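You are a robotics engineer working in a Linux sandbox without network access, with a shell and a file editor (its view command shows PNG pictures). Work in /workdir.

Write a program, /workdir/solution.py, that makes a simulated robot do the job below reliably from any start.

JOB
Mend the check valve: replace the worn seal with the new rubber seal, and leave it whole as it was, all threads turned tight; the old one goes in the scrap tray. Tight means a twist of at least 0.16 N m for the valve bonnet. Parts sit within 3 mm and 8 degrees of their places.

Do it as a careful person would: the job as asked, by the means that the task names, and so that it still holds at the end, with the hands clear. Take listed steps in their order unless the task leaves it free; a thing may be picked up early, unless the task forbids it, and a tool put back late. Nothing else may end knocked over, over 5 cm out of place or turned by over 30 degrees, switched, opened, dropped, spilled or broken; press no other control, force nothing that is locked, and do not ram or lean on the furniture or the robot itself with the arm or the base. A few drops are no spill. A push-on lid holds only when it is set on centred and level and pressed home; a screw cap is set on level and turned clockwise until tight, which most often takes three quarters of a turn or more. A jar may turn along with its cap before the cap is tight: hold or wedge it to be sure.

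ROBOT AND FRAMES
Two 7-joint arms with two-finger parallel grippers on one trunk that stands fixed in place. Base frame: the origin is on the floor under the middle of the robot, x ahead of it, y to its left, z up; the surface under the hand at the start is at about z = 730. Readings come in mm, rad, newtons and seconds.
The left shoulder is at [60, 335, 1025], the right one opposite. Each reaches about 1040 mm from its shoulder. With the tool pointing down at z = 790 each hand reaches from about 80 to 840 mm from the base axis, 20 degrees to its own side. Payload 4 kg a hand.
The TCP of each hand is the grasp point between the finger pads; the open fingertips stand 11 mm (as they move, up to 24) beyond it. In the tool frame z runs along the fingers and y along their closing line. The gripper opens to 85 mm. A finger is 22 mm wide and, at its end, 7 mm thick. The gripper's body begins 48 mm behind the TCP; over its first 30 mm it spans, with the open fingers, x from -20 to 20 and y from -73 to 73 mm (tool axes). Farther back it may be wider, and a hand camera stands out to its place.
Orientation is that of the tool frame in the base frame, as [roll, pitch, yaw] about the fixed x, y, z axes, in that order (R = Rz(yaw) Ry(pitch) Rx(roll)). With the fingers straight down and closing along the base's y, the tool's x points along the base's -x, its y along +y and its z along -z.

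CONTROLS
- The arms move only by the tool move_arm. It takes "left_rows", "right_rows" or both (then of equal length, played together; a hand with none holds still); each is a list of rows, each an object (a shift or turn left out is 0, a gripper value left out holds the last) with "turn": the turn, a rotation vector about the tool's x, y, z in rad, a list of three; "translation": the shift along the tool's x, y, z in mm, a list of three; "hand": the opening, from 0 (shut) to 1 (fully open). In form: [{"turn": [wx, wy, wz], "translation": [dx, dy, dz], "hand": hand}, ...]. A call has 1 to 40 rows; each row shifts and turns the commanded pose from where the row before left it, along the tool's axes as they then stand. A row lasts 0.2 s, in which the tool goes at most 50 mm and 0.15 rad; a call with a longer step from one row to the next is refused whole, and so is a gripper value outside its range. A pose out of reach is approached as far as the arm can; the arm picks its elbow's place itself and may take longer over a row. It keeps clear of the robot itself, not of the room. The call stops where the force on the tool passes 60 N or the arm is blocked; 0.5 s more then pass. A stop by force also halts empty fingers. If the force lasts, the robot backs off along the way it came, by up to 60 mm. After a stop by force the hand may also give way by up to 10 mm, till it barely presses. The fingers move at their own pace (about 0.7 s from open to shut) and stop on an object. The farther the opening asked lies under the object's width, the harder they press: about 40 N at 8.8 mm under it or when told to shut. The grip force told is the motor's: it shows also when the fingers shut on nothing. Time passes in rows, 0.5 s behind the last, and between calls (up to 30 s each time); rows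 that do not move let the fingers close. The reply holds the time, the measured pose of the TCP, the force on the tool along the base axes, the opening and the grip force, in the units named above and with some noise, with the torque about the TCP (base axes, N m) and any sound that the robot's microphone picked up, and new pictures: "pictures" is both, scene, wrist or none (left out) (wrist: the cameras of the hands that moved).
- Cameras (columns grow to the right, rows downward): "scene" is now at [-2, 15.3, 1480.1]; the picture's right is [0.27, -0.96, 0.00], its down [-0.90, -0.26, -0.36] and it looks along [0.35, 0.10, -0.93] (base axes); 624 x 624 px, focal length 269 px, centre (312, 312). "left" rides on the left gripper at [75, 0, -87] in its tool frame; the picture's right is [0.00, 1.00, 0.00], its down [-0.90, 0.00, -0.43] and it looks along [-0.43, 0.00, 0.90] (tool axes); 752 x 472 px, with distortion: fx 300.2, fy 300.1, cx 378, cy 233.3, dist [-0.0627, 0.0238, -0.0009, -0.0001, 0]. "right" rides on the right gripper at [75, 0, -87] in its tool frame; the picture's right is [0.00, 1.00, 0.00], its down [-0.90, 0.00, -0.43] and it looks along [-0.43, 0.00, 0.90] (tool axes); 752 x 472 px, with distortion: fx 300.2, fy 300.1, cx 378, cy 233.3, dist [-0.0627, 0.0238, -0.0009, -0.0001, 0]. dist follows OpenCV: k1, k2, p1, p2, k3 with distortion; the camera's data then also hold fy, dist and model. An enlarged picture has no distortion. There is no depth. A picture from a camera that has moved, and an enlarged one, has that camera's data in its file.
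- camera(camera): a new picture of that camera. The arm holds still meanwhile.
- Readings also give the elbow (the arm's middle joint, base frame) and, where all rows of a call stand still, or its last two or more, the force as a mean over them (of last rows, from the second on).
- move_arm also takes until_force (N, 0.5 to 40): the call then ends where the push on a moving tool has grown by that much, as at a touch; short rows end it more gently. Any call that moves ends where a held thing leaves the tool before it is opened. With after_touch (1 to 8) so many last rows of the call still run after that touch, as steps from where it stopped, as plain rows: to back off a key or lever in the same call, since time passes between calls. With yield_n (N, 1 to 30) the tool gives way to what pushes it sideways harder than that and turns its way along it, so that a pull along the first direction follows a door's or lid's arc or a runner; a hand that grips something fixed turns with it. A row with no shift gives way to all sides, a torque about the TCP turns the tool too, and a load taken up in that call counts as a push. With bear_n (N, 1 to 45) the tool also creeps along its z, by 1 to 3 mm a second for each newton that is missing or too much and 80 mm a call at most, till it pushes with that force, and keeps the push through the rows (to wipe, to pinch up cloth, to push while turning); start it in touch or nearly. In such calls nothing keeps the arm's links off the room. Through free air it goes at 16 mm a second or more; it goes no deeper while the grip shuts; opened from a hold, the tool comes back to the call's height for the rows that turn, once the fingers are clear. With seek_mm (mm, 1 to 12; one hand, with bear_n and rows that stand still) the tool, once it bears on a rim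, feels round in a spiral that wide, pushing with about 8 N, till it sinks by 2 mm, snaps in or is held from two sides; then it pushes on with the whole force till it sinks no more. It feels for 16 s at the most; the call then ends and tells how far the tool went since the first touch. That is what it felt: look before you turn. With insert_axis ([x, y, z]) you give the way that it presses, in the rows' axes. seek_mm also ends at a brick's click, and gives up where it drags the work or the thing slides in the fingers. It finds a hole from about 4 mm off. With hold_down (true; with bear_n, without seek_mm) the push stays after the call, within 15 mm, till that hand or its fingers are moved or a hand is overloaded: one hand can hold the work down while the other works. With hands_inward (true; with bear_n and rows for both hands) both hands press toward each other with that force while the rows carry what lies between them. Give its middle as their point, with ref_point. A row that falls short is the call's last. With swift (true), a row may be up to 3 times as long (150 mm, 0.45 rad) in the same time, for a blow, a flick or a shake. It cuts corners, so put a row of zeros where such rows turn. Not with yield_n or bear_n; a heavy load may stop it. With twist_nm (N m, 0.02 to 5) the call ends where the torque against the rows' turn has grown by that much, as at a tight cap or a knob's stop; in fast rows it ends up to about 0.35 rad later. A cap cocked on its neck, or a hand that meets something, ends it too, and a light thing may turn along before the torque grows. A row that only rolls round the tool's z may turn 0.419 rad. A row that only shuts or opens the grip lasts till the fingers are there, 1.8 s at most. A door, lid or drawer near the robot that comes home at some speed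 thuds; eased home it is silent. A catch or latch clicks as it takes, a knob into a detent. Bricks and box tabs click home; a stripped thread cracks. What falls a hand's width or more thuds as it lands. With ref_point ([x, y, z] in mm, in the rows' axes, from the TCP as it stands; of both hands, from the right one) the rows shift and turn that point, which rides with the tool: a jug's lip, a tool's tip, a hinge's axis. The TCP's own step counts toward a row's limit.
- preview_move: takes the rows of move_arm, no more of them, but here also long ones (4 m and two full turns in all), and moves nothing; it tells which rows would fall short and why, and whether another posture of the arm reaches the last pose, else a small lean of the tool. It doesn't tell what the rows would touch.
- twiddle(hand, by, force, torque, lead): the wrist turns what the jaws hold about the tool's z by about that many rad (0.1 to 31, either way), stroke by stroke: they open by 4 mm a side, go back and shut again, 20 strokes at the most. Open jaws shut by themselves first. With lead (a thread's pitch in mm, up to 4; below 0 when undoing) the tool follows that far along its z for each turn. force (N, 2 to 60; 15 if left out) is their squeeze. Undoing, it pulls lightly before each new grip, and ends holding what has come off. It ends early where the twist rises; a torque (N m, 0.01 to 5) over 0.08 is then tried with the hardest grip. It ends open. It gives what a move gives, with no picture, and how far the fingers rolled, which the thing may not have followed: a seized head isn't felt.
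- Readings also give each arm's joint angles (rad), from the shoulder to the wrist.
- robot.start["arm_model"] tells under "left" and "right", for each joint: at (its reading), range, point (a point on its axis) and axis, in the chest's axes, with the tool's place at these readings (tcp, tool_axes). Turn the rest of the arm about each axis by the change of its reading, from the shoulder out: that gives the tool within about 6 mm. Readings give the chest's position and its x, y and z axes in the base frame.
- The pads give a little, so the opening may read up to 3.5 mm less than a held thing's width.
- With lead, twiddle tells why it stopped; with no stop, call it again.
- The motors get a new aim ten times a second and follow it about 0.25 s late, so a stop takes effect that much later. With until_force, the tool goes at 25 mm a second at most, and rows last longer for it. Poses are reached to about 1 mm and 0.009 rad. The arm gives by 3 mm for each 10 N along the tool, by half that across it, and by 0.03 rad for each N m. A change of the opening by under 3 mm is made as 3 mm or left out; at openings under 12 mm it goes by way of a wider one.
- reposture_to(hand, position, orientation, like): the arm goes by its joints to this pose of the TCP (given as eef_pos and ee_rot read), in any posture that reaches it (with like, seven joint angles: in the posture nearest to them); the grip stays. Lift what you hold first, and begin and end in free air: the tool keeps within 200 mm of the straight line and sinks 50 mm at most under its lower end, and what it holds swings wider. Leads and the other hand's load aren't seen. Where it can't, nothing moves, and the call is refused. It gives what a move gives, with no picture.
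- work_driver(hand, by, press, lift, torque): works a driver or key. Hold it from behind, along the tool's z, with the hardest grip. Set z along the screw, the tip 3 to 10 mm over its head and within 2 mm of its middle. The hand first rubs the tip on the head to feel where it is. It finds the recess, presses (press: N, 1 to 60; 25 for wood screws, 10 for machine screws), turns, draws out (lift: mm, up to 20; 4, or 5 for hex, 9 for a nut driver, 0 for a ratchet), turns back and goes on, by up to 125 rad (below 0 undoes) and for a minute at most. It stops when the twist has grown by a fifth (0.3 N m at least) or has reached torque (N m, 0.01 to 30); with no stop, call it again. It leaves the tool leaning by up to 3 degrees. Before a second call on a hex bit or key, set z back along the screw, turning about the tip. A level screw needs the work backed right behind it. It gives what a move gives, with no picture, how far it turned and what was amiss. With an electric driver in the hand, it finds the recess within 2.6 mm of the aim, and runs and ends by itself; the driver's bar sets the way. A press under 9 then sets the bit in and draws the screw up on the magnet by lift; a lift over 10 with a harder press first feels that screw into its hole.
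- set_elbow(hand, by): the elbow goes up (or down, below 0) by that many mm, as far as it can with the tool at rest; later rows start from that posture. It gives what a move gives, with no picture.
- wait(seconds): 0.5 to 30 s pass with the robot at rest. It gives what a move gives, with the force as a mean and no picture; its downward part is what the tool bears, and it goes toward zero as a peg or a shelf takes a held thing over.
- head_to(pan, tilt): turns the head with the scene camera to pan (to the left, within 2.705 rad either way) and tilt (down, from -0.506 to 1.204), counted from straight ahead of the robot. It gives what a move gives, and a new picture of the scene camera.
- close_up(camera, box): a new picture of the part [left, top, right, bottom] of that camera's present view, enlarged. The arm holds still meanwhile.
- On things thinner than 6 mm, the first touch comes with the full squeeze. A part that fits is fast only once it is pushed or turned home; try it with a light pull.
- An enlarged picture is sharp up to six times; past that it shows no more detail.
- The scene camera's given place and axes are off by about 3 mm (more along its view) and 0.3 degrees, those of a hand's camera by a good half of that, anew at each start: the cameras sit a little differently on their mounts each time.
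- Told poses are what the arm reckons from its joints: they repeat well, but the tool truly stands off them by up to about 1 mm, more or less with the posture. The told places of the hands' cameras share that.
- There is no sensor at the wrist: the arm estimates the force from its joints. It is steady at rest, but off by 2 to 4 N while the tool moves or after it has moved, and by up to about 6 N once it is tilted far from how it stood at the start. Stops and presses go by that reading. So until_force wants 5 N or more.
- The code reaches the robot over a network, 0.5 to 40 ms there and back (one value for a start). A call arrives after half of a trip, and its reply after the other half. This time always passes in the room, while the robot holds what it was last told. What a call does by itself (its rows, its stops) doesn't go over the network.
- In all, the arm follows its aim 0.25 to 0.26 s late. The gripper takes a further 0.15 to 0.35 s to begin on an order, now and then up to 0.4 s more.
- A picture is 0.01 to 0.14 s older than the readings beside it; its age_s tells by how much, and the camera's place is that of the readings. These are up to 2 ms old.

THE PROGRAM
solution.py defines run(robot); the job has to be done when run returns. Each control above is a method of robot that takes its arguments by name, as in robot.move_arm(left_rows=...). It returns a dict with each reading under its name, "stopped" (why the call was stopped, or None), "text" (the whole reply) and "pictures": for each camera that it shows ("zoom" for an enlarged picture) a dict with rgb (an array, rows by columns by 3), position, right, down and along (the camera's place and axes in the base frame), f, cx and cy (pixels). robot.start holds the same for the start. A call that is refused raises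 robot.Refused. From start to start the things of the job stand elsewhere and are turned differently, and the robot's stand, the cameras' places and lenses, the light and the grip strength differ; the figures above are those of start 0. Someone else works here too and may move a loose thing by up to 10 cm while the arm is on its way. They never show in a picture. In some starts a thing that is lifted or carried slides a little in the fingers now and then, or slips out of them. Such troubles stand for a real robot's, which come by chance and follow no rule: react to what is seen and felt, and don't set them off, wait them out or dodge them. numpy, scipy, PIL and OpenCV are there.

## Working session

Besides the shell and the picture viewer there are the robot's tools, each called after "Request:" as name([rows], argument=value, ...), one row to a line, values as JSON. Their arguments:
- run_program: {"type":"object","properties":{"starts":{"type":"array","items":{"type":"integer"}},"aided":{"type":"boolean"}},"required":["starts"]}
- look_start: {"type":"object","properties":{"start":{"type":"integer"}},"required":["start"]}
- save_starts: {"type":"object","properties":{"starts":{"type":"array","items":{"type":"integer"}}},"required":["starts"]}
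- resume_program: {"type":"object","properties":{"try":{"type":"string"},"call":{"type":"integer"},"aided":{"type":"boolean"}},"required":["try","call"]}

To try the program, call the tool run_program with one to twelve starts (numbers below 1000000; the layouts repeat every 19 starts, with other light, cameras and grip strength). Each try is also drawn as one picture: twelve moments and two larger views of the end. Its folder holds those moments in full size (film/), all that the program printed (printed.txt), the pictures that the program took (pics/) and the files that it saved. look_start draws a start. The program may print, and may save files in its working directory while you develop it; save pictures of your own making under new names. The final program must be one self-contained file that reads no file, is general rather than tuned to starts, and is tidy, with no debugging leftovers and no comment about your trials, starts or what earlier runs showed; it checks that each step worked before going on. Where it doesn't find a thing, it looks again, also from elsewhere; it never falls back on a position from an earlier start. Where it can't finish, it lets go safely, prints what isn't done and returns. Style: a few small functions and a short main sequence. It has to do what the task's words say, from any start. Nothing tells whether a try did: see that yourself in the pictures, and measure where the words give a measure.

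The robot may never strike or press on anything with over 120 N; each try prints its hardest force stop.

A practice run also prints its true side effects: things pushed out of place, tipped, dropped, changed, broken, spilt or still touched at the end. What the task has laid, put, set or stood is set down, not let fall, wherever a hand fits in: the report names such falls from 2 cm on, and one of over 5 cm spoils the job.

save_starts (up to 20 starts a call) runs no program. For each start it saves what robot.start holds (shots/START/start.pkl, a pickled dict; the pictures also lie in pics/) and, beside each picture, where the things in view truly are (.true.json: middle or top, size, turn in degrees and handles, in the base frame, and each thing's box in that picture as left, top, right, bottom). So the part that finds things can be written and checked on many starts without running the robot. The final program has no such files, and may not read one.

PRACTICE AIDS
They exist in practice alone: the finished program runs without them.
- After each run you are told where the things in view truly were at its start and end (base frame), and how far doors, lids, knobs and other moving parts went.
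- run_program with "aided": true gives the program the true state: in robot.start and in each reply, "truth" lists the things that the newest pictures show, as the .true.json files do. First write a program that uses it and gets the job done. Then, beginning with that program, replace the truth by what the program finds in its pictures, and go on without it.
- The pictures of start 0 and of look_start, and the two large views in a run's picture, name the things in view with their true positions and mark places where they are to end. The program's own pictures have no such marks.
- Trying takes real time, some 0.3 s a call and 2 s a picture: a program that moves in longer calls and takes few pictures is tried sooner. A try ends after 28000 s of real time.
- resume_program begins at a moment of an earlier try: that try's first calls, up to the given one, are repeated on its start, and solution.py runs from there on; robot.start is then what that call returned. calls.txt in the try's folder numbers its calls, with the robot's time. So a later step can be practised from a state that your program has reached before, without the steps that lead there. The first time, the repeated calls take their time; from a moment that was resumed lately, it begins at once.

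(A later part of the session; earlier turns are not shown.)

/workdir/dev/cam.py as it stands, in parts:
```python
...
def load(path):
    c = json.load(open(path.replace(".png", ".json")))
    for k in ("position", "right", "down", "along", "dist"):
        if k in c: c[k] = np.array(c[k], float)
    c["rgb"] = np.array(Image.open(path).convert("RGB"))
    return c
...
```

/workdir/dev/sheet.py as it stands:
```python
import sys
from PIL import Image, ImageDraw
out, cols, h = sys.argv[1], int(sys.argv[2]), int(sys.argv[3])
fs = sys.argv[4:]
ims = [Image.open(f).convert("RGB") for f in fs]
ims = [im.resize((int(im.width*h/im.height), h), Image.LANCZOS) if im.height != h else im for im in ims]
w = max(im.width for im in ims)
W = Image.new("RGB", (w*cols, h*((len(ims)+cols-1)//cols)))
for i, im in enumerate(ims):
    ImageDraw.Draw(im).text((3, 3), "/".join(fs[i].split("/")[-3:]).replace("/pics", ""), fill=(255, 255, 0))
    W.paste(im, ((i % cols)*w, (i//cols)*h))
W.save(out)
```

View /workdir/pics/a.png

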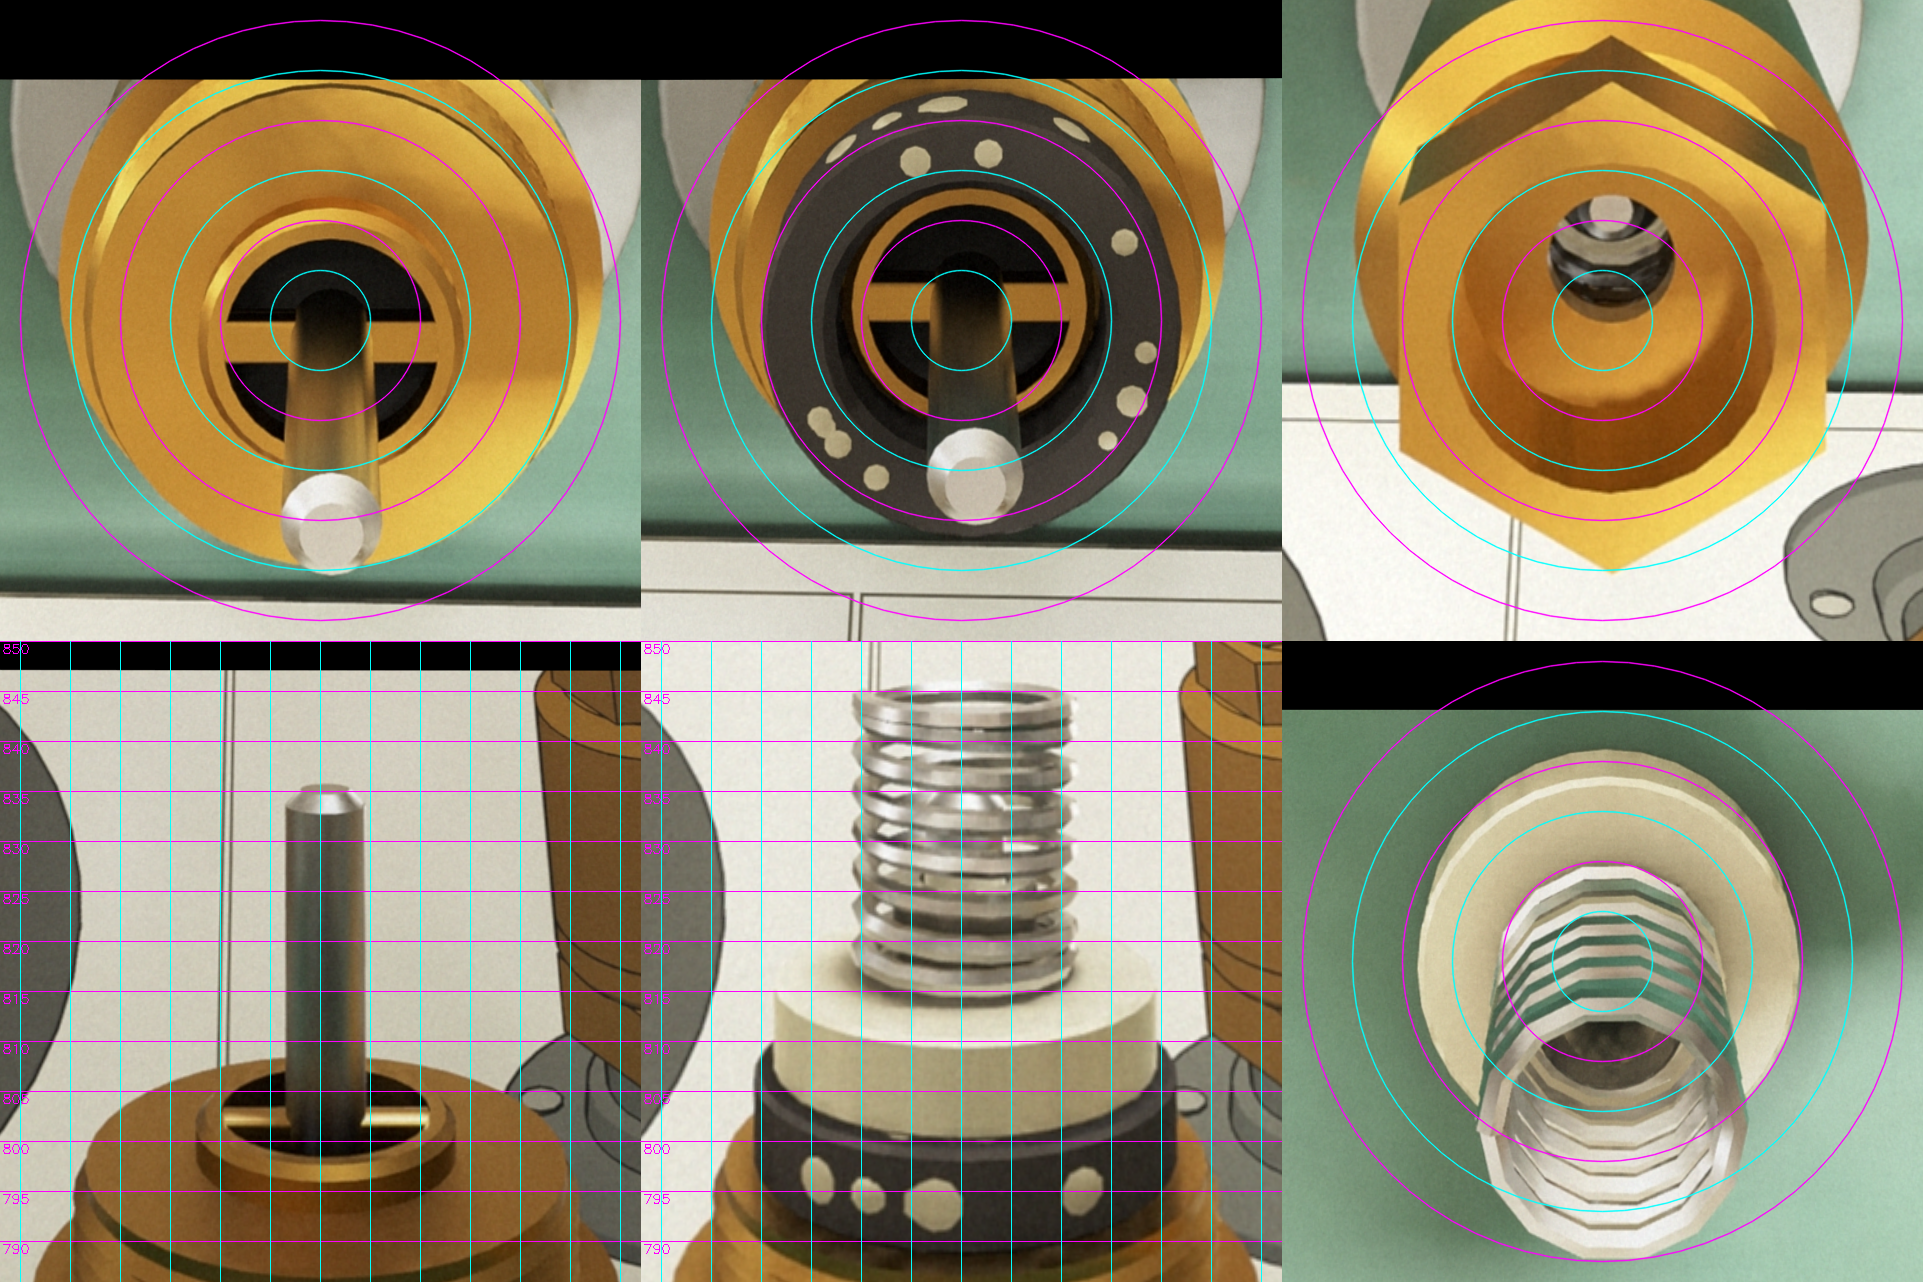

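```bash
cd /workdir/dev; python3 -c "
import pickle
for s in range(19):
    d=pickle.load(open(f'../shots/{s}/start.pkl','rb'))
    print(s,d['right_eef_pos'],d['right_joint angles'],d['left_eef_pos'],d['left_joint angles'], d['pictures']['right']['f'], d['pictures']['right']['cx'],d['pictures']['right']['cy'])
"
cat > lib1.py <<'EOF'
import numpy as np, cv2, pickle
from scipy.spatial.transform import Rotation as Rot

DOWN = np.diag([-1.0, 1.0, -1.0])
def down(yaw=0.0, lean=0.0):
    return Rot.from_euler("z", yaw).as_matrix() @ Rot.from_euler("y", -lean).as_matrix() @ DOWN

class Arm:
    def __init__(self, robot, side):
        self.robot, self.side = robot, side
        self.cp, self.cR = np.zeros(3), DOWN
        self.note(robot.start, 1)
    def note(self, r, gain=1.0):
        s = self.side
        self.r = r
        self.p = np.array(r[s + "_eef_pos"], float)
        self.R = Rot.from_euler("xyz", r[s + "_ee_rot"]).as_matrix()
        self.width = r[s + "_width"]
        self.cp = self.cp + gain * (self.p - self.cp)
        self.cR = self.cR @ Rot.from_rotvec(gain * Rot.from_matrix(self.cR.T @ self.R).as_rotvec()).as_matrix()
        return r
    def show(self, tag=""):
        r, s = self.r, self.side
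        print(tag, "t", r["time"], "p", r[s+"_eef_pos"], "rot", r[s+"_ee_rot"], "F", r[s+"_force"], "T", r[s+"_wrist_torque"], "w", r[s+"_width"], r[s+"_finger_force"], "j7", r[s+"_joint angles"][6], "stop", r["stopped"], [l for l in r["text"].split("\n") if not l.startswith(("left","right","time","chest","head","stopped"))])
    def rows(self, p, R, step=40.0, hand=None):
        p = np.array(p, float)
        w = Rot.from_matrix(self.cR.T @ R).as_rotvec()
        n = int(max(1, np.ceil(np.linalg.norm(p - self.cp) / step), np.ceil(np.linalg.norm(w) / 0.14)))
        out = []
        for i in range(n):
            Ri = self.cR @ Rot.from_rotvec(w * i / n).as_matrix()
            row = {"translation": (Ri.T @ (p - self.cp) / n).tolist(), "turn": (w / n).tolist()}
            if hand is not None: row["hand"] = hand
            out.append(row)
        return out
    def play(self, rows, **kw):
        r = self.robot.move_arm(**{self.side + "_rows": rows}, **kw)
        for row in rows:
            self.cp = self.cp + self.cR @ np.array(row.get("translation", [0, 0, 0]), float)
            self.cR = self.cR @ Rot.from_rotvec(row.get("turn", [0, 0, 0])).as_matrix()
        return self.note(r, 1.0 if r["stopped"] or "bear_n" in kw else 0.2)
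    def go(self, p, R=None, step=40.0, hand=None, **kw):
        R = self.cR if R is None else R
        rows = self.rows(p, R, step, hand)
        while rows:
            r = self.play(rows[:40], **kw); rows = rows[40:]
            if r["stopped"]: break
        return r
    def roll(self, by, lead=0.0, step=0.41, **kw):
        n = int(np.ceil(abs(by) / step))
        return self.play([{"turn": [0, 0, by / n], "translation": [0, 0, lead * by / n / (2*np.pi)]}] * n, **kw)
    def grip(self, mm):
        return self.play([{"hand": float(np.clip(mm / 85, 0, 1))}])
    def pic(self):
        return self.robot.camera(camera=self.side)
    def zoom(self, point, half=60):
        c = self.p + self.R @ np.array([75, 0, -87.0])
        d = self.R.T @ (np.array(point) - c)
        z = d @ [-0.43, 0, 0.903]
        u, v = 378 + 300 * d[1] / z, 233 + 300 * (d @ [-0.903, 0, -0.43]) / z
        u = np.clip(u, half, 752 - half); v = np.clip(v, half, 472 - half)
        return self.robot.close_up(camera=self.side, box=[int(u-half), int(v-half), int(u+half), int(v+half)])

def truth(r):
    return {t["name"]: t for t in r.get("truth", [])}
def ptruth(r, *keys):
    for t in r.get("truth", []):
        if any(k in t["name"] for k in keys or ("valve", "seal", "disc", "poppet")) and "leaflet" not in t["name"]:
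            print("   truth", t["name"], t["centre"], "yaw", t["yaw"], "tilt", t["tilt"], t["foot_top_z"])
EOF
cat > e5.py <<'EOF'
def run(robot):
    L, A = Arm(robot, "left"), Arm(robot, "right")
    A.note(robot.wait(seconds=0.5))
    V = np.array([460., -50., 0]); S = np.array([345., -73, 0])
    A.go(V + [-60, 0, 880], down()); A.show("up")
    A.go(S + [0, 0, 810], down(), hand=55/85); A.show("hover")
    ptruth(A.zoom(S + [0, 0, 735], 50), "rubber")
    for w in (30, 36, 39):
        A.go(S + [0, 0, 754], down(), step=20); A.show("at seal")
        ptruth(A.grip(w), "rubber"); A.show("grip %d" % w)
        ptruth(A.zoom(A.p + [0, 0, -18], 60), "rubber")
        ptruth(A.go(S + [0, 0, 780], down(), step=10), "rubber"); A.show("lift")
        ptruth(A.zoom(A.p + [0, 0, -18], 60), "rubber")
        if w != 39:
            A.go(S + [0, 0, 756], down(), step=10); A.show("down")
            A.grip(55); A.show("open")
    A.go(S + [0, 0, 875], down(), step=30); A.show("lift")
    A.go(V + [0, 0, 875], down(), step=30); A.show("over")
    ptruth(A.zoom(A.p + [0, 0, -30], 70), "rubber")
    A.go(V + [0, 0, 832], down(), step=15); A.show("low")
    A.go(V + [0, 0, 818], down(), step=1.5, until_force=5); A.show("touch")
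    ptruth(A.zoom(A.p + [0, 0, -18], 60), "rubber")
    A.grip(55); A.show("open")
    A.go(V + [0, 0, 875], down(), step=20); A.show("up")
    ptruth(A.zoom(V + [0, 0, 810], 45), "rubber")
    P = np.array([370., 30, 0])
    A.go(P + [0, 0, 875], down()); A.go(P + [0, 0, 757], down(), step=25); A.show("at disc")
    A.grip(28); A.show("grip")
    A.go(P + [0, 0, 875], down(), step=25)
    A.go(V + [0, 0, 875], down(), step=25); A.show("over")
    ptruth(A.zoom(A.p + [0, 0, -25], 70))
    A.go(V + [0, 0, 868], down(), step=10); A.show("low")
    A.go(V + [0, 0, 828], down(), step=3, until_force=5); A.show("touch")
    A.grip(55); A.show("open")
    A.go(V + [0, 0, 890], down(), step=20); A.show("up")
    ptruth(A.zoom(V + [0, 0, 820], 45))
    B = np.array([370., -200, 0])
    A.go(B + [0, 0, 890], down(), hand=1); A.go(B + [0, 0, 778], down(), step=25); A.show("at bonnet")
    A.grip(0); A.show("grip")
    A.go(B + [0, 0, 908], down(), step=30)
    A.go(V + [0, 0, 908], down(0.8), step=30); A.show("over")
    ptruth(A.zoom(A.p + [0, 0, -10], 130))
    A.go(V + [0, 0, 856], down(0.8), step=10, until_force=8); A.show("low")
    A.go(V + [0, 0, 830], down(0.8), step=2, until_force=6); A.show("touch")
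    ptruth(A.pic())
EOF
cat lib1.py e5.py > ../solution.py
```

```text
0 [372.8, -51.2, 1047.8] [0.583, 0.283, -0.19, 1.525, 0.054, 1.339, 2.363] [398.9, 229.3, 1125.8] [-0.03, 0.108, -0.36, 1.496, 0.038, 1.543, 2.813] 300.2 378.0 233.3
1 [393.1, -238.3, 1131.8] [-0.798, 0.361, -1.501, 1.482, 0.361, 1.627, 2.466] [433.8, 152.8, 1141.7] [0.098, 0.276, -0.489, 1.264, 0.127, 1.634, 2.58] 300.2 378.0 233.3
2 [352.4, -130.9, 1152.0] [0.258, 0.113, -0.387, 1.408, 0.042, 1.628, 2.501] [420.0, 186.2, 1073.1] [-0.068, 0.232, -0.565, 1.546, 0.126, 1.401, 2.634] 300.2 378.0 233.3
3 [433.6, -152.6, 1062.1] [-0.08, 0.333, -0.73, 1.494, 0.223, 1.4, 2.484] [414.7, 198.2, 1112.6] [0.045, 0.175, -0.377, 1.466, 0.065, 1.513, 2.721] 300.2 378.0 233.3
4 [440.9, -131.0, 1073.4] [0.017, 0.358, -0.672, 1.414, 0.222, 1.447, 2.454] [400.3, 227.5, 1139.2] [0.012, 0.11, -0.318, 1.449, 0.035, 1.588, 2.812] 300.2 378.0 233.3
5 [419.5, -189.1, 1139.0] [-0.154, 0.232, -0.695, 1.351, 0.148, 1.611, 2.62] [424.5, 177.1, 1113.4] [-0.349, 0.353, -1.082, 1.401, 0.311, 1.567, 2.435] 300.2 378.0 233.3
6 [435.6, -146.2, 1089.6] [-0.061, 0.332, -0.735, 1.405, 0.222, 1.485, 2.478] [439.4, 319.5, 1124.2] [-0.405, 0.194, -0.539, 1.421, 0.099, 1.555, 3.012] 300.2 378.0 233.3
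7 [464.5, -391.1, 1082.6] [0.606, 0.33, 1.07, 1.497, -0.29, 1.484, -2.677] [454.0, 75.9, 1078.7] [0.36, 0.401, -0.333, 1.272, 0.129, 1.487, 2.463] 300.2 378.0 233.3
8 [428.7, -165.7, 1064.4] [-0.18, 0.326, -0.824, 1.517, 0.239, 1.405, 2.485] [423.9, 178.5, 1066.0] [-0.063, 0.255, -0.592, 1.545, 0.143, 1.386, 2.601] 300.2 378.0 233.3
9 [443.2, -120.3, 1043.1] [0.024, 0.4, -0.7, 1.466, 0.257, 1.37, 2.405] [492.9, 228.6, 1046.4] [-0.293, 0.443, -0.808, 1.431, 0.321, 1.401, 2.621] 300.2 378.0 233.3
10 [426.0, -172.7, 1131.4] [-0.059, 0.253, -0.628, 1.342, 0.148, 1.592, 2.592] [424.8, 175.3, 1142.8] [0.086, 0.222, -0.415, 1.316, 0.089, 1.62, 2.656] 300.2 378.0 233.3
11 [452.3, -83.5, 1089.8] [0.335, 0.387, -0.353, 1.258, 0.131, 1.518, 2.471] [442.0, 315.6, 1105.7] [-0.634, 0.26, -0.88, 1.464, 0.199, 1.51, 2.901] 300.2 378.0 233.3
12 [405.9, -215.9, 1143.0] [-0.37, 0.195, -0.857, 1.4, 0.148, 1.613, 2.669] [444.4, 118.1, 1068.2] [0.033, 0.391, -0.707, 1.396, 0.253, 1.447, 2.409] 300.2 378.0 233.3
13 [421.0, -184.8, 1099.3] [-0.323, 0.304, -0.962, 1.463, 0.248, 1.504, 2.51] [430.9, 160.2, 1134.4] [0.073, 0.258, -0.49, 1.307, 0.122, 1.602, 2.595] 300.2 378.0 233.3
14 [430.6, -160.5, 1128.6] [0.0, 0.272, -0.592, 1.323, 0.15, 1.59, 2.571] [425.5, 173.3, 1075.2] [-0.106, 0.276, -0.677, 1.506, 0.173, 1.422, 2.564] 300.2 378.0 233.3
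15 [366.3, -84.0, 1144.9] [0.607, 0.192, -0.084, 1.328, 0.016, 1.623, 2.452] [492.4, 230.2, 1060.1] [-0.145, 0.375, -0.548, 1.405, 0.195, 1.414, 2.738] 300.2 378.0 233.3
16 [500.8, -378.1, 1064.4] [0.627, 0.489, 1.196, 1.438, -0.454, 1.517, -2.588] [454.4, 70.1, 1114.5] [0.391, 0.405, -0.316, 1.147, 0.122, 1.606, 2.463] 300.2 378.0 233.3
17 [375.3, -28.8, 1075.5] [0.688, 0.304, -0.101, 1.401, 0.03, 1.436, 2.354] [437.2, 322.9, 1120.8] [-0.532, 0.206, -0.693, 1.436, 0.131, 1.545, 2.988] 300.2 378.0 233.3
18 [481.8, -252.5, 1065.7] [-0.531, 0.511, -1.162, 1.431, 0.468, 1.499, 2.524] [432.6, 155.6, 1077.8] [-0.152, 0.346, -0.838, 1.456, 0.257, 1.454, 2.456] 300.2 378.0 233.3
```

Request:
resume_program(try="runs/007_start1", call=83, aided=true)

```text
start 1: the program ran to its end; ended at 273 s after 52 calls; force stops 0; side effects: cv bonnet is still touched; picture: runs/008_start1/film.png
truly, at the start (base frame, mm): rubber seal middle [345.0, -73.0, 734.0], turned -133.0 degrees; valve spring middle [460.0, -50.0, 830.0], turned -90.0 degrees; valve bonnet middle [460.0, -50.0, 827.0], turned -90.0 degrees; scrap top [450.0, 150.0, 734.0], turned -90.0 degrees; scrap tray middle [450.0, 150.0, 744.0], turned -90.0 degrees; check valve leaflet middle [623.0, -16.0, 863.0], turned -91.0 degrees
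truly, at the end (base frame, mm): rubber seal middle [344.0, -78.0, 734.0], turned -134.0 degrees; valve disc middle [460.0, -50.0, 811.0], turned -93.0 degrees; valve spring middle [460.0, -50.0, 825.0], turned -94.0 degrees; valve bonnet middle [460.0, -50.0, 833.0], turned -101.0 degrees; worn seal middle [450.0, 150.0, 738.0], turned -90.0 degrees; scrap top [450.0, 150.0, 734.0], turned -90.0 degrees; check valve leaflet middle [623.0, -16.0, 863.0], turned -91.0 degrees; scrap tray middle [450.0, 150.0, 744.0], turned -90.0 degrees; press lid middle [594.0, -366.0, 759.0], turned 4.0 degrees
, 3.142] F [-0.3, -1.2, 1.5] T [0.05, 0.09, -0.09] w 38.0 30.6 j7 1.936 stop stopped in row 6 (right hand): the force on the tool changed by as much as was asked; the commanded pose now lies on the row's line, as far along as the tool got []
open t 258.0 p [460.1, -50.4, 858.2] rot [3.142, 0.0, 3.142] F [0.3, -1.0, 2.2] T [0.04, 0.09, -0.08] w 54.8 0.0 j7 1.937 stop None []
up t 258.9 p [460.5, -50.4, 890.5] rot [3.142, 0.0, 3.142] F [0.7, 0.3, 0.1] T [-0.09, 0.03, -0.19] w 54.8 0.1 j7 1.97 stop None []
   truth rubber seal [344.0, -78.0, 734.0] yaw -134.0 tilt 0 [730.0, 739.0]
   truth valve disc [460.0, -50.0, 811.0] yaw -93.0 tilt 0 [802.0, 820.0]
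   truth valve spring [460.0, -50.0, 825.0] yaw -94.0 tilt 0 [811.0, 839.0]
   truth valve bonnet [370.0, -200.0, 770.0] yaw -147.0 tilt 0 [730.0, 811.0]
   truth worn seal [450.0, 150.0, 738.0] yaw -90.0 tilt 0 [734.0, 743.0]
at bonnet t 262.1 p [370.0, -200.5, 778.3] rot [-3.141, -0.002, 3.141] F [0.3, -0.4, 1.5] T [-0.01, 0.03, 0.06] w 85.3 0.1 j7 1.81 stop None []
grip t 263.9 p [369.6, -200.6, 778.3] rot [-3.14, -0.002, -3.14] F [-0.2, -1.1, 0.9] T [0.07, -0.1, 0.0] w 57.7 33.8 j7 1.808 stop None []
over t 267.3 p [460.4, -49.5, 908.2] rot [3.14, -0.004, -2.341] F [0.4, -0.5, -3.0] T [0.03, 0.01, -0.04] w 57.7 33.7 j7 2.683 stop None []
   truth rubber seal [344.0, -78.0, 734.0] yaw -134.0 tilt 0 [730.0, 739.0]
   truth valve disc [460.0, -50.0, 811.0] yaw -93.0 tilt 0 [802.0, 820.0]
   truth valve spring [460.0, -50.0, 825.0] yaw -94.0 tilt 0 [811.0, 839.0]
   truth valve bonnet [461.0, -49.0, 900.0] yaw -101.0 tilt 0 [860.0, 941.0]
   truth worn seal [450.0, 150.0, 738.0] yaw -90.0 tilt 0 [734.0, 743.0]
low t 270.0 p [460.7, -50.4, 856.1] rot [3.14, -0.003, -2.342] F [0.2, -0.3, -2.8] T [-0.07, -0.08, 0.01] w 57.7 33.5 j7 2.634 stop None []
touch t 272.5 p [459.4, -50.0, 842.0] rot [3.14, -0.003, -2.34] F [-2.0, -1.1, 0.1] T [0.15, -0.06, -0.02] w 57.7 34.2 j7 2.618 stop stopped in row 10 (right hand): the force on the tool changed by as much as was asked; the commanded pose now lies on the row's line, as far along as the tool got []
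   truth rubber seal [344.0, -78.0, 734.0] yaw -134.0 tilt 0 [730.0, 739.0]
   truth valve disc [460.0, -50.0, 811.0] yaw -93.0 tilt 0 [802.0, 820.0]
   truth valve spring [460.0, -50.0, 825.0] yaw -94.0 tilt 0 [811.0, 839.0]
   truth valve bonnet [460.0, -50.0, 833.0] yaw -101.0 tilt 0 [793.0, 874.0]
   truth worn seal [450.0, 150.0, 738.0] yaw -90.0 tilt 0 [734.0, 743.0]
```

```bash
cd /workdir; cat runs/008_start1/printed.txt | cut -c1-260;  python3 dev/sheet.py pics/a.png 4 320 $(ls runs/008_start1/pics/*.png | tail -14)
```

```text
up t 221.2 p [399.5, -49.8, 879.7] rot [3.138, 0.003, 3.135] F [1.3, 1.4, -0.2] T [-0.16, 0.08, -0.07] w 85.3 0.1 j7 1.822 stop None []
hover t 222.3 p [344.4, -72.6, 809.5] rot [3.138, 0.005, -3.14] F [0.2, -0.4, 1.0] T [-0.02, -0.02, -0.01] w 55.1 0.1 j7 1.614 stop None []
   truth rubber seal [345.0, -73.0, 734.0] yaw -133.0 tilt 0 [730.0, 739.0]
at seal t 223.5 p [345.0, -73.0, 752.9] rot [3.139, 0.001, 3.141] F [-0.6, 0.4, 1.1] T [-0.12, -0.14, -0.04] w 55.1 0.0 j7 1.496 stop None []
   truth rubber seal [345.0, -73.0, 734.0] yaw -135.0 tilt 0 [730.0, 739.0]
grip 30 t 225.0 p [344.7, -72.6, 754.9] rot [3.137, 0.003, -3.14] F [-1.1, 1.0, 3.3] T [-0.23, -0.15, -0.14] w 29.9 4.9 j7 1.499 stop None []
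   truth rubber seal [345.0, -73.0, 734.0] yaw -135.0 tilt 0 [730.0, 739.0]
   truth rubber seal [345.0, -73.0, 759.0] yaw -135.0 tilt 0 [755.0, 764.0]
lift t 226.2 p [344.7, -72.5, 779.8] rot [3.138, 0.001, -3.14] F [1.0, 0.3, -0.3] T [-0.11, 0.08, -0.13] w 29.9 5.3 j7 1.557 stop None []
   truth rubber seal [345.0, -73.0, 760.0] yaw -135.0 tilt 0 [755.0, 764.0]
down t 227.4 p [344.6, -73.1, 755.2] rot [3.138, 0.001, -3.14] F [-0.1, -0.1, 0.8] T [0.02, -0.03, 0.08] w 29.9 4.6 j7 1.503 stop None []
open t 228.5 p [344.9, -72.9, 756.2] rot [3.138, 0.001, -3.14] F [-0.5, -0.4, 0.8] T [0.05, -0.09, 0.07] w 54.8 0.0 j7 1.506 stop None []
at seal t 229.3 p [344.6, -72.9, 753.9] rot [3.138, 0.001, -3.14] F [0.3, 0.7, 0.6] T [-0.08, 0.02, 0.1] w 54.8 0.2 j7 1.501 stop None []
   truth rubber seal [346.0, -73.0, 734.0] yaw -135.0 tilt 0 [730.0, 739.0]
grip 36 t 230.4 p [344.7, -72.9, 754.3] rot [3.138, 0.002, 3.135] F [0.2, -0.2, 0.5] T [0.06, 0.0, 0.06] w 36.8 2.1 j7 1.494 stop None []
   truth rubber seal [346.0, -73.0, 734.0] yaw -135.0 tilt 0 [730.0, 739.0]
   truth rubber seal [346.0, -73.0, 757.0] yaw -135.0 tilt 0 [752.0, 762.0]
lift t 231.6 p [345.0, -72.5, 780.3] rot [-3.14, 0.005, 3.141] F [0.3, -0.5, -0.3] T [0.04, -0.02, -0.06] w 36.5 1.7 j7 1.553 stop None []
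   truth rubber seal [346.0, -73.0, 757.0] yaw -135.0 tilt 0 [753.0, 762.0]
down t 232.8 p [344.9, -71.9, 761.5] rot [-3.138, 0.007, 3.14] F [0.2, 0.2, 14.1] T [-0.3, 0.2, -0.03] w 36.5 1.7 j7 1.51 stop None []
open t 234.8 p [344.7, -72.1, 762.0] rot [-3.14, 0.003, 3.14] F [2.3, 1.3, 0.8] T [-0.21, 0.3, 0.02] w 55.7 0.0 j7 1.513 stop None []
at seal t 235.5 p [345.6, -73.7, 752.1] rot [-3.14, 0.003, 3.14] F [0.2, 0.8, 1.4] T [-0.24, 0.11, 0.03] w 55.7 0.1 j7 1.494 stop None []
   truth rubber seal [346.0, -73.0, 735.0] yaw -135.0 tilt 0 [730.0, 739.0]
grip 39 t 236.7 p [345.4, -72.2, 752.5] rot [-3.141, 0.003, 3.14] F [-0.4, 2.0, 2.8] T [-0.19, 0.0, 0.02] w 39.7 2.7 j7 1.494 stop None []
   truth rubber seal [346.0, -73.0, 735.0] yaw -135.0 tilt 0 [730.0, 739.0]
   truth rubber seal [346.0, -73.0, 757.0] yaw -135.0 tilt 1 [752.0, 762.0]
lift t 237.9 p [345.0, -72.7, 778.8] rot [-3.139, -0.002, 3.14] F [0.3, -0.5, -0.7] T [0.02, 0.07, -0.12] w 39.1 1.9 j7 1.564 stop None []
   truth rubber seal [346.0, -73.0, 756.0] yaw -135.0 tilt 1 [751.0, 761.0]
lift t 239.2 p [345.2, -73.7, 874.7] rot [-3.141, -0.002, 3.14] F [-0.6, -0.4, 0.8] T [-0.04, -0.17, 0.01] w 38.9 0.1 j7 1.751 stop None []
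over t 240.6 p [459.5, -49.8, 873.4] rot [-3.141, -0.004, 3.141] F [0.1, -0.6, 0.2] T [-0.02, -0.11, 0.03] w 38.9 0.0 j7 1.95 stop None []
   truth rubber seal [344.0, -78.0, 734.0] yaw -134.0 tilt 0 [730.0, 739.0]
low t 241.8 p [460.0, -50.1, 830.4] rot [-3.141, 0.0, 3.141] F [0.8, 0.1, 2.4] T [-0.16, 0.04, -0.01] w 38.9 0.0 j7 1.904 stop None []
touch t 244.6 p [460.2, -49.4, 820.6] rot [3.14, 0.0, -3.142] F [0.3, 0.4, 1.8] T [-0.21, -0.01, -0.02] w 38.9 0.1 j7 1.894 stop stopped in row 10 (right hand): the force on the tool changed by as much as was asked; the commanded pose now lies on the row's lin
   truth rubber seal [344.0, -78.0, 734.0] yaw -134.0 tilt 0 [730.0, 739.0]
open t 245.8 p [460.2, -49.4, 820.6] rot [3.14, 0.0, -3.142] F [0.5, 0.6, 0.8] T [-0.19, -0.01, -0.01] w 55.7 0.0 j7 1.894 stop None []
up t 246.9 p [459.7, -51.2, 875.3] rot [3.14, 0.002, -3.142] F [0.2, 0.8, -0.2] T [-0.13, -0.02, -0.09] w 55.7 0.1 j7 1.953 stop None []
   truth rubber seal [344.0, -78.0, 734.0] yaw -134.0 tilt 0 [730.0, 739.0]
at disc t 249.8 p [369.3, 29.7, 756.7] rot [3.142, 0.0, 3.142] F [1.1, -0.5, 1.2] T [-0.1, 0.07, 0.06] w 55.7 0.0 j7 1.573 stop None []
grip t 251.0 p [369.2, 29.7, 757.1] rot [3.142, 0.0, 3.142] F [0.8, -0.2, 1.6] T [-0.11, 0.06, 0.05] w 38.0 31.0 j7 1.573 stop None []
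over t 254.3 p [460.2, -50.9, 874.4] rot [3.142, 0.0, 3.142] F [-1.0, 1.2, 1.6] T [-0.32, -0.28, -0.14] w 38.0 30.4 j7 1.953 stop None []
   truth rubber seal [344.0, -78.0, 734.0] yaw -134.0 tilt 0 [730.0, 739.0]
   truth valve disc [461.0, -51.0, 856.0] yaw -90.0 tilt 0 [847.0, 865.0]
   truth valve spring [461.0, -52.0, 870.0] yaw -91.0 tilt 0 [856.0, 884.0]
   truth valve bonnet [370.0, -200.0, 770.0] yaw -147.0 tilt 0 [730.0, 811.0]
   truth worn seal [450.0, 150.0, 738.0] yaw -90.0 tilt 0 [734.0, 743.0]
low t 255.1 p [460.5, -50.0, 867.9] rot [3.142, 0.0, 3.142] F [0.0, -0.4, 1.6] T [-0.02, -0.15, -0.07] w 38.0 30.7 j7 1.946 stop None []
touch t 256.8 p [459.8, -49.3, 858.0] rot [3.142, 0.0, 3.142] F [-0.3, -1.2, 1.5] T [0.05, 0.09, -0.09] w 38.0 30.6 j7 1.936 stop stopped in row 6 (right hand): the force on the tool changed by as much as was asked; the commanded pose now lies on the row's lin
open t 258.0 p [460.1, -50.4, 858.2] rot [3.142, 0.0, 3.142] F [0.3, -1.0, 2.2] T [0.04, 0.09, -0.08] w 54.8 0.0 j7 1.937 stop None []
up t 258.9 p [460.5, -50.4, 890.5] rot [3.142, 0.0, 3.142] F [0.7, 0.3, 0.1] T [-0.09, 0.03, -0.19] w 54.8 0.1 j7 1.97 stop None []
   truth rubber seal [344.0, -78.0, 734.0] yaw -134.0 tilt 0 [730.0, 739.0]
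   truth valve disc [460.0, -50.0, 811.0] yaw -93.0 tilt 0 [802.0, 820.0]
   truth valve spring [460.0, -50.0, 825.0] yaw -94.0 tilt 0 [811.0, 839.0]
   truth valve bonnet [370.0, -200.0, 770.0] yaw -147.0 tilt 0 [730.0, 811.0]
   truth worn seal [450.0, 150.0, 738.0] yaw -90.0 tilt 0 [734.0, 743.0]
at bonnet t 262.1 p [370.0, -200.5, 778.3] rot [-3.141, -0.002, 3.141] F [0.3, -0.4, 1.5] T [-0.01, 0.03, 0.06] w 85.3 0.1 j7 1.81 stop None []
grip t 263.9 p [369.6, -200.6, 778.3] rot [-3.14, -0.002, -3.14] F [-0.2, -1.1, 0.9] T [0.07, -0.1, 0.0] w 57.7 33.8 j7 1.808 stop None []
over t 267.3 p [460.4, -49.5, 908.2] rot [3.14, -0.004, -2.341] F [0.4, -0.5, -3.0] T [0.03, 0.01, -0.04] w 57.7 33.7 j7 2.683 stop None []
   truth rubber seal [344.0, -78.0, 734.0] yaw -134.0 tilt 0 [730.0, 739.0]
   truth valve disc [460.0, -50.0, 811.0] yaw -93.0 tilt 0 [802.0, 820.0]
   truth valve spring [460.0, -50.0, 825.0] yaw -94.0 tilt 0 [811.0, 839.0]
   truth valve bonnet [461.0, -49.0, 900.0] yaw -101.0 tilt 0 [860.0, 941.0]
   truth worn seal [450.0, 150.0, 738.0] yaw -90.0 tilt 0 [734.0, 743.0]
low t 270.0 p [460.7, -50.4, 856.1] rot [3.14, -0.003, -2.342] F [0.2, -0.3, -2.8] T [-0.07, -0.08, 0.01] w 57.7 33.5 j7 2.634 stop None []
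touch t 272.5 p [459.4, -50.0, 842.0] rot [3.14, -0.003, -2.34] F [-2.0, -1.1, 0.1] T [0.15, -0.06, -0.02] w 57.7 34.2 j7 2.618 stop stopped in row 10 (right hand): the force on the tool changed by as much as was asked; the commanded pose now lies on the row's
   truth rubber seal [344.0, -78.0, 734.0] yaw -134.0 tilt 0 [730.0, 739.0]
   truth valve disc [460.0, -50.0, 811.0] yaw -93.0 tilt 0 [802.0, 820.0]
   truth valve spring [460.0, -50.0, 825.0] yaw -94.0 tilt 0 [811.0, 839.0]
   truth valve bonnet [460.0, -50.0, 833.0] yaw -101.0 tilt 0 [793.0, 874.0]
   truth worn seal [450.0, 150.0, 738.0] yaw -90.0 tilt 0 [734.0, 743.0]
```

View /workdir/pics/a.png

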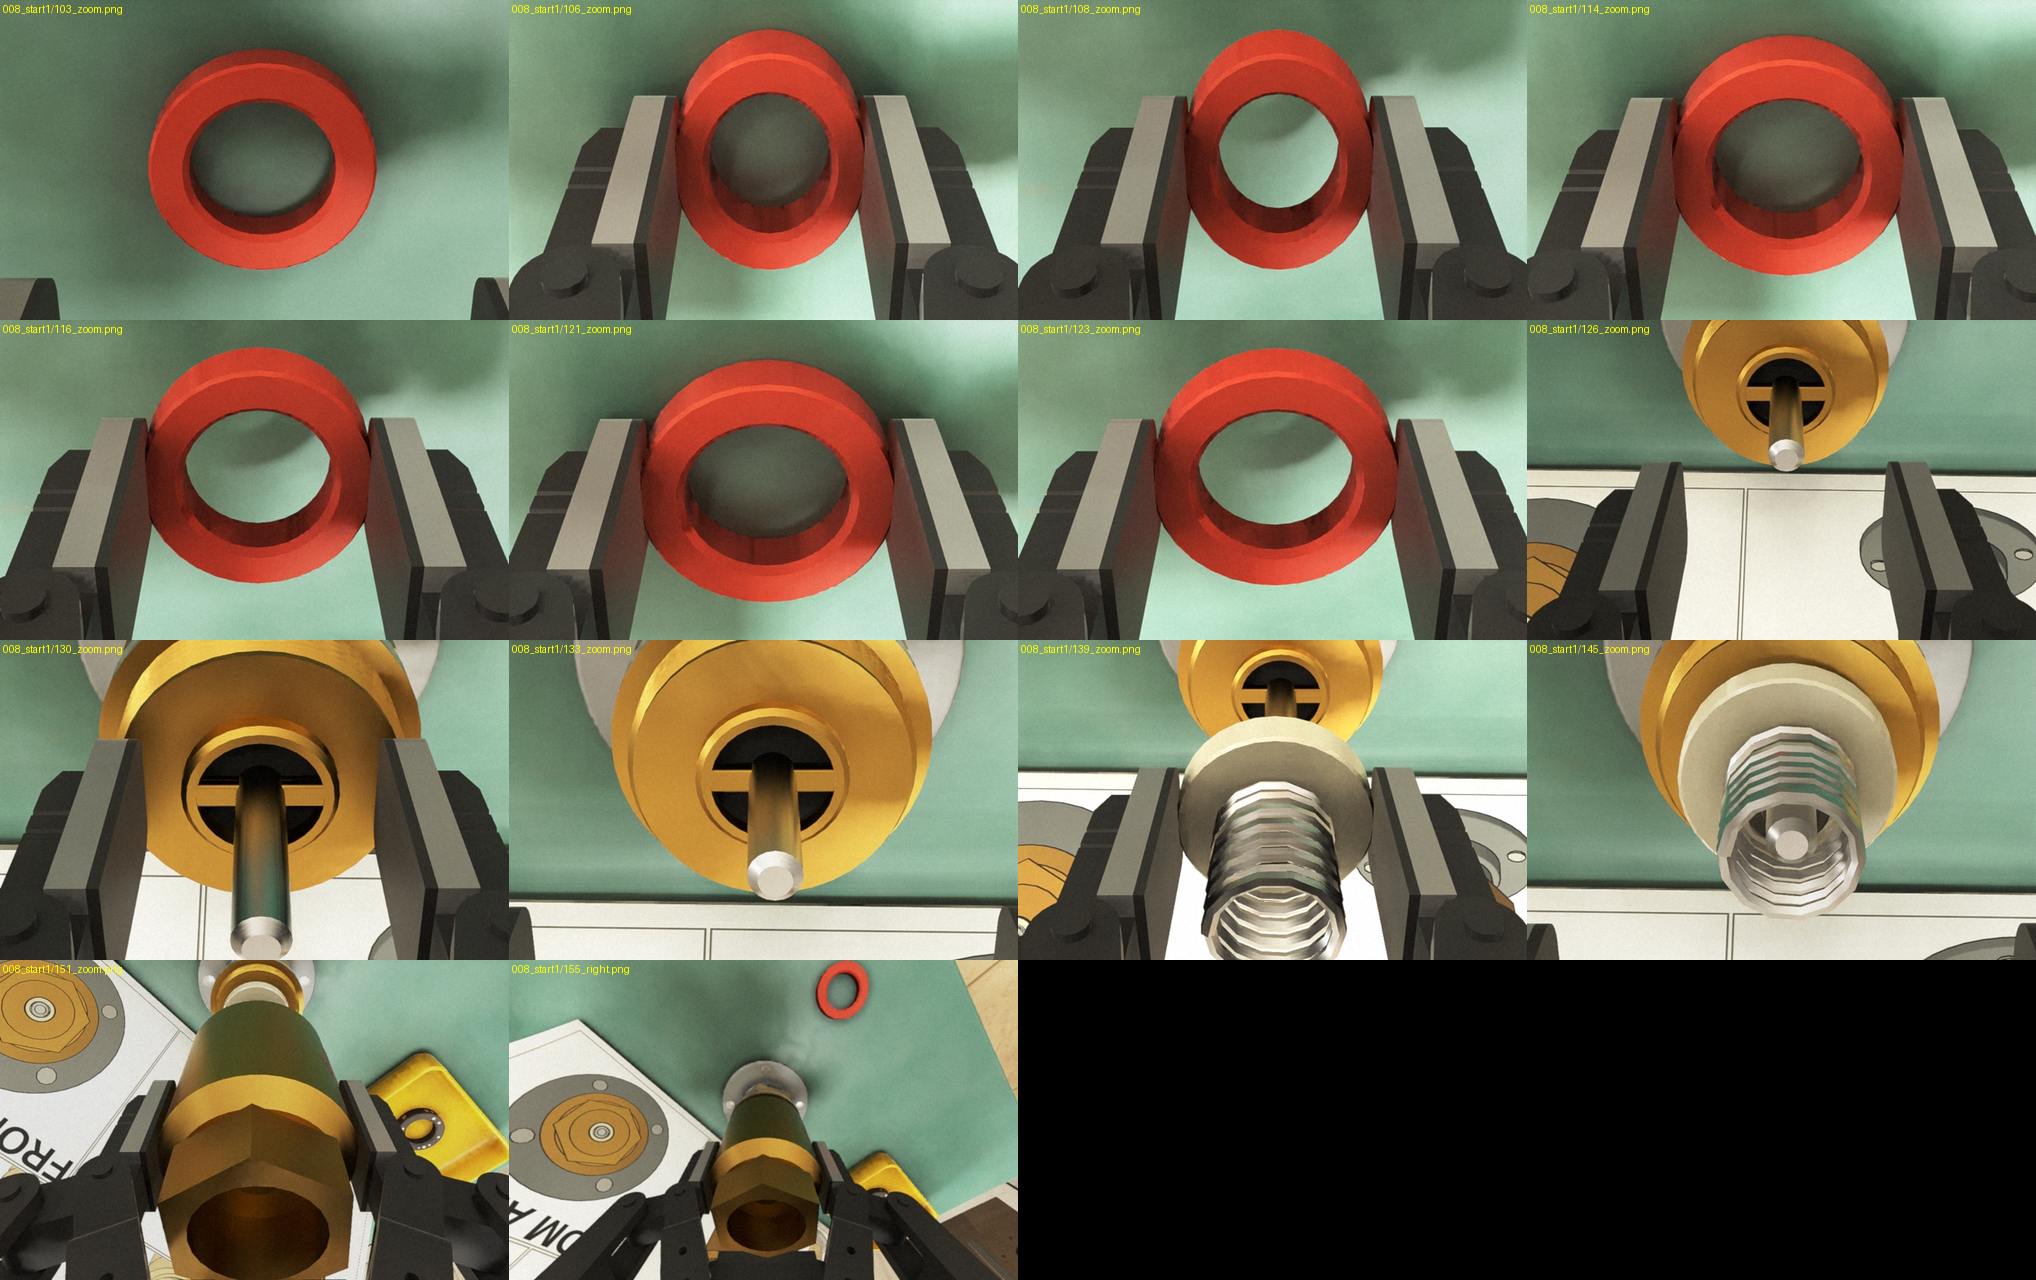

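```bash
cd /workdir/dev; cat > e6.py <<'EOF'
def run(robot):
    L, A = Arm(robot, "left"), Arm(robot, "right")
    A.note(robot.wait(seconds=0.5))
    V = np.array([460., -50., 0]); S = np.array([345., -73, 0])
    def log(tag, *k):
        A.show(tag); ptruth(A.r, *k)
    A.go(V + [-60, 0, 880], down())
    A.go(S + [0, 0, 810], down(), hand=55/85)
    A.pic()
    A.go(S + [0, 0, 754.5], down(), step=20)
    A.grip(28); log("grip", "rubber")
    A.go(S + [0, 0, 875], down(), step=30); log("lift", "rubber")
    A.go(V + [0, 0, 875], down(), step=30); log("over", "rubber")
    A.zoom(A.p + [0, 0, -30], 70)
    A.go(V + [0, 0, 850], down(), step=10); log("850", "rubber")
    A.go(V + [0, 0, 832], down(), step=10); log("832", "rubber")
    A.go(V + [0, 0, 818], down(), step=1.5, until_force=5); log("touch", "rubber")
    A.zoom(A.p + [0, 0, -18], 60)
    A.grip(36); log("36", "rubber")
    A.grip(41); log("41", "rubber")
    A.grip(50); log("50", "rubber")
    A.zoom(A.p + [0, 0, -18], 60)
    A.go(V + [0, 0, 822], down(), step=10)
    A.grip(28); log("regrip", "rubber")
    for z in (828, 838, 848, 858, 868, 878):
        A.go(V + [0, 0, z], down(), step=4); log("lift %d" % z, "rubber")
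    A.go(V + [0, 0, 835], down(), step=10); log("835", "rubber")
    A.go(V + [0, 0, 818], down(), step=1.5, until_force=5); log("touch", "rubber")
    A.grip(50); log("50", "rubber")
    A.go(V + [0, 0, 875], down(), step=20)
    A.zoom(V + [0, 0, 810], 45)
    P = np.array([370., 30, 0])
    A.go(P + [0, 0, 875], down()); A.go(P + [0, 0, 755], down(), step=25)
    A.pic()
    A.grip(28); log("grip", "disc", "spring")
    A.go(P + [0, 0, 868], down(), step=25)
    A.go(V + [0, 0, 868], down(), step=25); log("over", "disc", "spring")
    A.go(V + [0, 0, 826], down(), step=3, until_force=12); log("touch", "disc", "spring")
    A.grip(55); log("open", "disc", "spring")
    A.go(V + [0, 0, 890], down(), step=20)
    A.zoom(V + [0, 0, 820], 45)
    B = np.array([370., -200, 0])
    A.go(B + [0, 0, 890], down(), hand=1); A.go(B + [0, 0, 778], down(), step=25)
    A.pic()
    A.grip(0); log("grip", "bonnet")
    A.go(B + [0, 0, 908], down(), step=30)
    A.go(V + [0, 0, 908], down(0.8), step=30); log("over", "bonnet")
    A.go(V + [0, 0, 856], down(0.8), step=10, until_force=8); log("low", "bonnet")
    A.go(V + [0, 0, 830], down(0.8), step=2, until_force=6); log("touch", "bonnet")
EOF
cat lib1.py e6.py > ../solution.py
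```

```text
(no output)
```

Request:
resume_program(try="runs/007_start1", call=83, aided=true)

```text
start 1: the program ran to its end; ended at 279 s after 48 calls; force stops 0; side effects: cv bonnet is still touched; picture: runs/009_start1/film.png
truly, at the start (base frame, mm): rubber seal middle [345.0, -73.0, 734.0], turned -133.0 degrees; valve spring middle [460.0, -50.0, 830.0], turned -90.0 degrees; valve bonnet middle [460.0, -50.0, 827.0], turned -90.0 degrees; scrap top [450.0, 150.0, 734.0], turned -90.0 degrees; scrap tray middle [450.0, 150.0, 744.0], turned -90.0 degrees; check valve leaflet middle [623.0, -16.0, 863.0], turned -91.0 degrees
truly, at the end (base frame, mm): rubber seal middle [460.0, -46.0, 805.0], turned -118.0 degrees; valve disc middle [460.0, -50.0, 819.0], turned -88.0 degrees; valve spring middle [460.0, -48.0, 833.0], turned -89.0 degrees; valve bonnet middle [460.0, -50.0, 833.0], turned -101.0 degrees; worn seal middle [450.0, 150.0, 738.0], turned -90.0 degrees; scrap top [450.0, 150.0, 734.0], turned -90.0 degrees; check valve leaflet middle [623.0, -16.0, 863.0], turned -91.0 degrees; scrap tray middle [450.0, 150.0, 744.0], turned -90.0 degrees; press lid middle [594.0, -366.0, 759.0], turned 4.0 degrees
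 [3.14, 0.0, -3.138] F [0.4, 0.7, 0.9] T [-0.17, -0.07, -0.08] w 50.5 0.0 j7 1.915 stop None []
   truth rubber seal [461.0, -45.0, 805.0] yaw -118.0 tilt 8 [797.0, 813.0]
grip t 255.9 p [369.8, 30.1, 754.7] rot [3.14, 0.0, 3.136] F [-0.3, -1.2, 1.5] T [-0.06, -0.17, -0.16] w 38.0 29.0 j7 1.569 stop None []
   truth valve disc [370.0, 30.0, 739.0] yaw -90.0 tilt 0 [730.0, 748.0]
   truth valve spring [370.0, 31.0, 753.0] yaw -91.0 tilt 0 [739.0, 767.0]
over t 259.1 p [459.5, -49.7, 867.9] rot [3.14, -0.002, 3.136] F [0.6, 0.0, 2.1] T [-0.01, 0.14, -0.07] w 38.0 29.1 j7 1.944 stop None []
   truth valve disc [460.0, -50.0, 852.0] yaw -90.0 tilt 0 [843.0, 861.0]
   truth valve spring [460.0, -49.0, 866.0] yaw -91.0 tilt 0 [852.0, 880.0]
touch t 262.5 p [459.8, -49.5, 835.6] rot [-3.141, 0.0, -3.138] F [0.3, -0.2, 2.4] T [-0.15, 0.01, -0.03] w 38.0 28.9 j7 1.918 stop stopped in row 14 (right hand): the force on the tool changed by as much as was asked; the commanded pose now lies on the row's line, as far along as the tool got []
   truth valve disc [460.0, -50.0, 820.0] yaw -89.0 tilt 0 [811.0, 829.0]
   truth valve spring [460.0, -49.0, 834.0] yaw -90.0 tilt 0 [820.0, 848.0]
open t 263.8 p [459.8, -49.5, 835.6] rot [-3.141, 0.0, -3.138] F [0.5, 0.1, 1.5] T [-0.12, 0.0, -0.05] w 54.8 0.0 j7 1.918 stop None []
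   truth valve disc [460.0, -50.0, 820.0] yaw -89.0 tilt 1 [810.0, 829.0]
   truth valve spring [460.0, -48.0, 834.0] yaw -90.0 tilt 1 [819.0, 848.0]
grip t 270.2 p [369.0, -199.8, 777.9] rot [-3.14, -0.003, 3.136] F [-1.0, -1.9, 0.3] T [0.07, -0.2, -0.02] w 57.7 34.2 j7 1.805 stop None []
   truth valve bonnet [370.0, -200.0, 770.0] yaw -147.0 tilt 0 [730.0, 811.0]
over t 273.5 p [459.9, -50.3, 907.2] rot [3.141, 0.0, -2.339] F [0.0, 0.7, -2.7] T [-0.31, -0.11, -0.14] w 57.7 33.8 j7 2.684 stop None []
   truth valve bonnet [460.0, -50.0, 900.0] yaw -100.0 tilt 0 [859.0, 940.0]
low t 276.0 p [460.1, -49.8, 855.9] rot [3.14, 0.001, -2.341] F [-0.6, 0.3, -1.6] T [0.0, -0.18, -0.04] w 57.7 33.8 j7 2.63 stop None []
   truth valve bonnet [461.0, -50.0, 848.0] yaw -100.0 tilt 0 [808.0, 889.0]
touch t 278.6 p [459.3, -50.2, 841.1] rot [3.14, 0.002, -2.342] F [0.2, -0.2, 0.0] T [0.09, 0.52, 0.0] w 57.7 34.0 j7 2.615 stop stopped in row 10 (right hand): the force on the tool changed by as much as was asked; the commanded pose now lies on the row's line, as far along as the tool got []
   truth valve bonnet [460.0, -50.0, 833.0] yaw -101.0 tilt 0 [793.0, 874.0]
```

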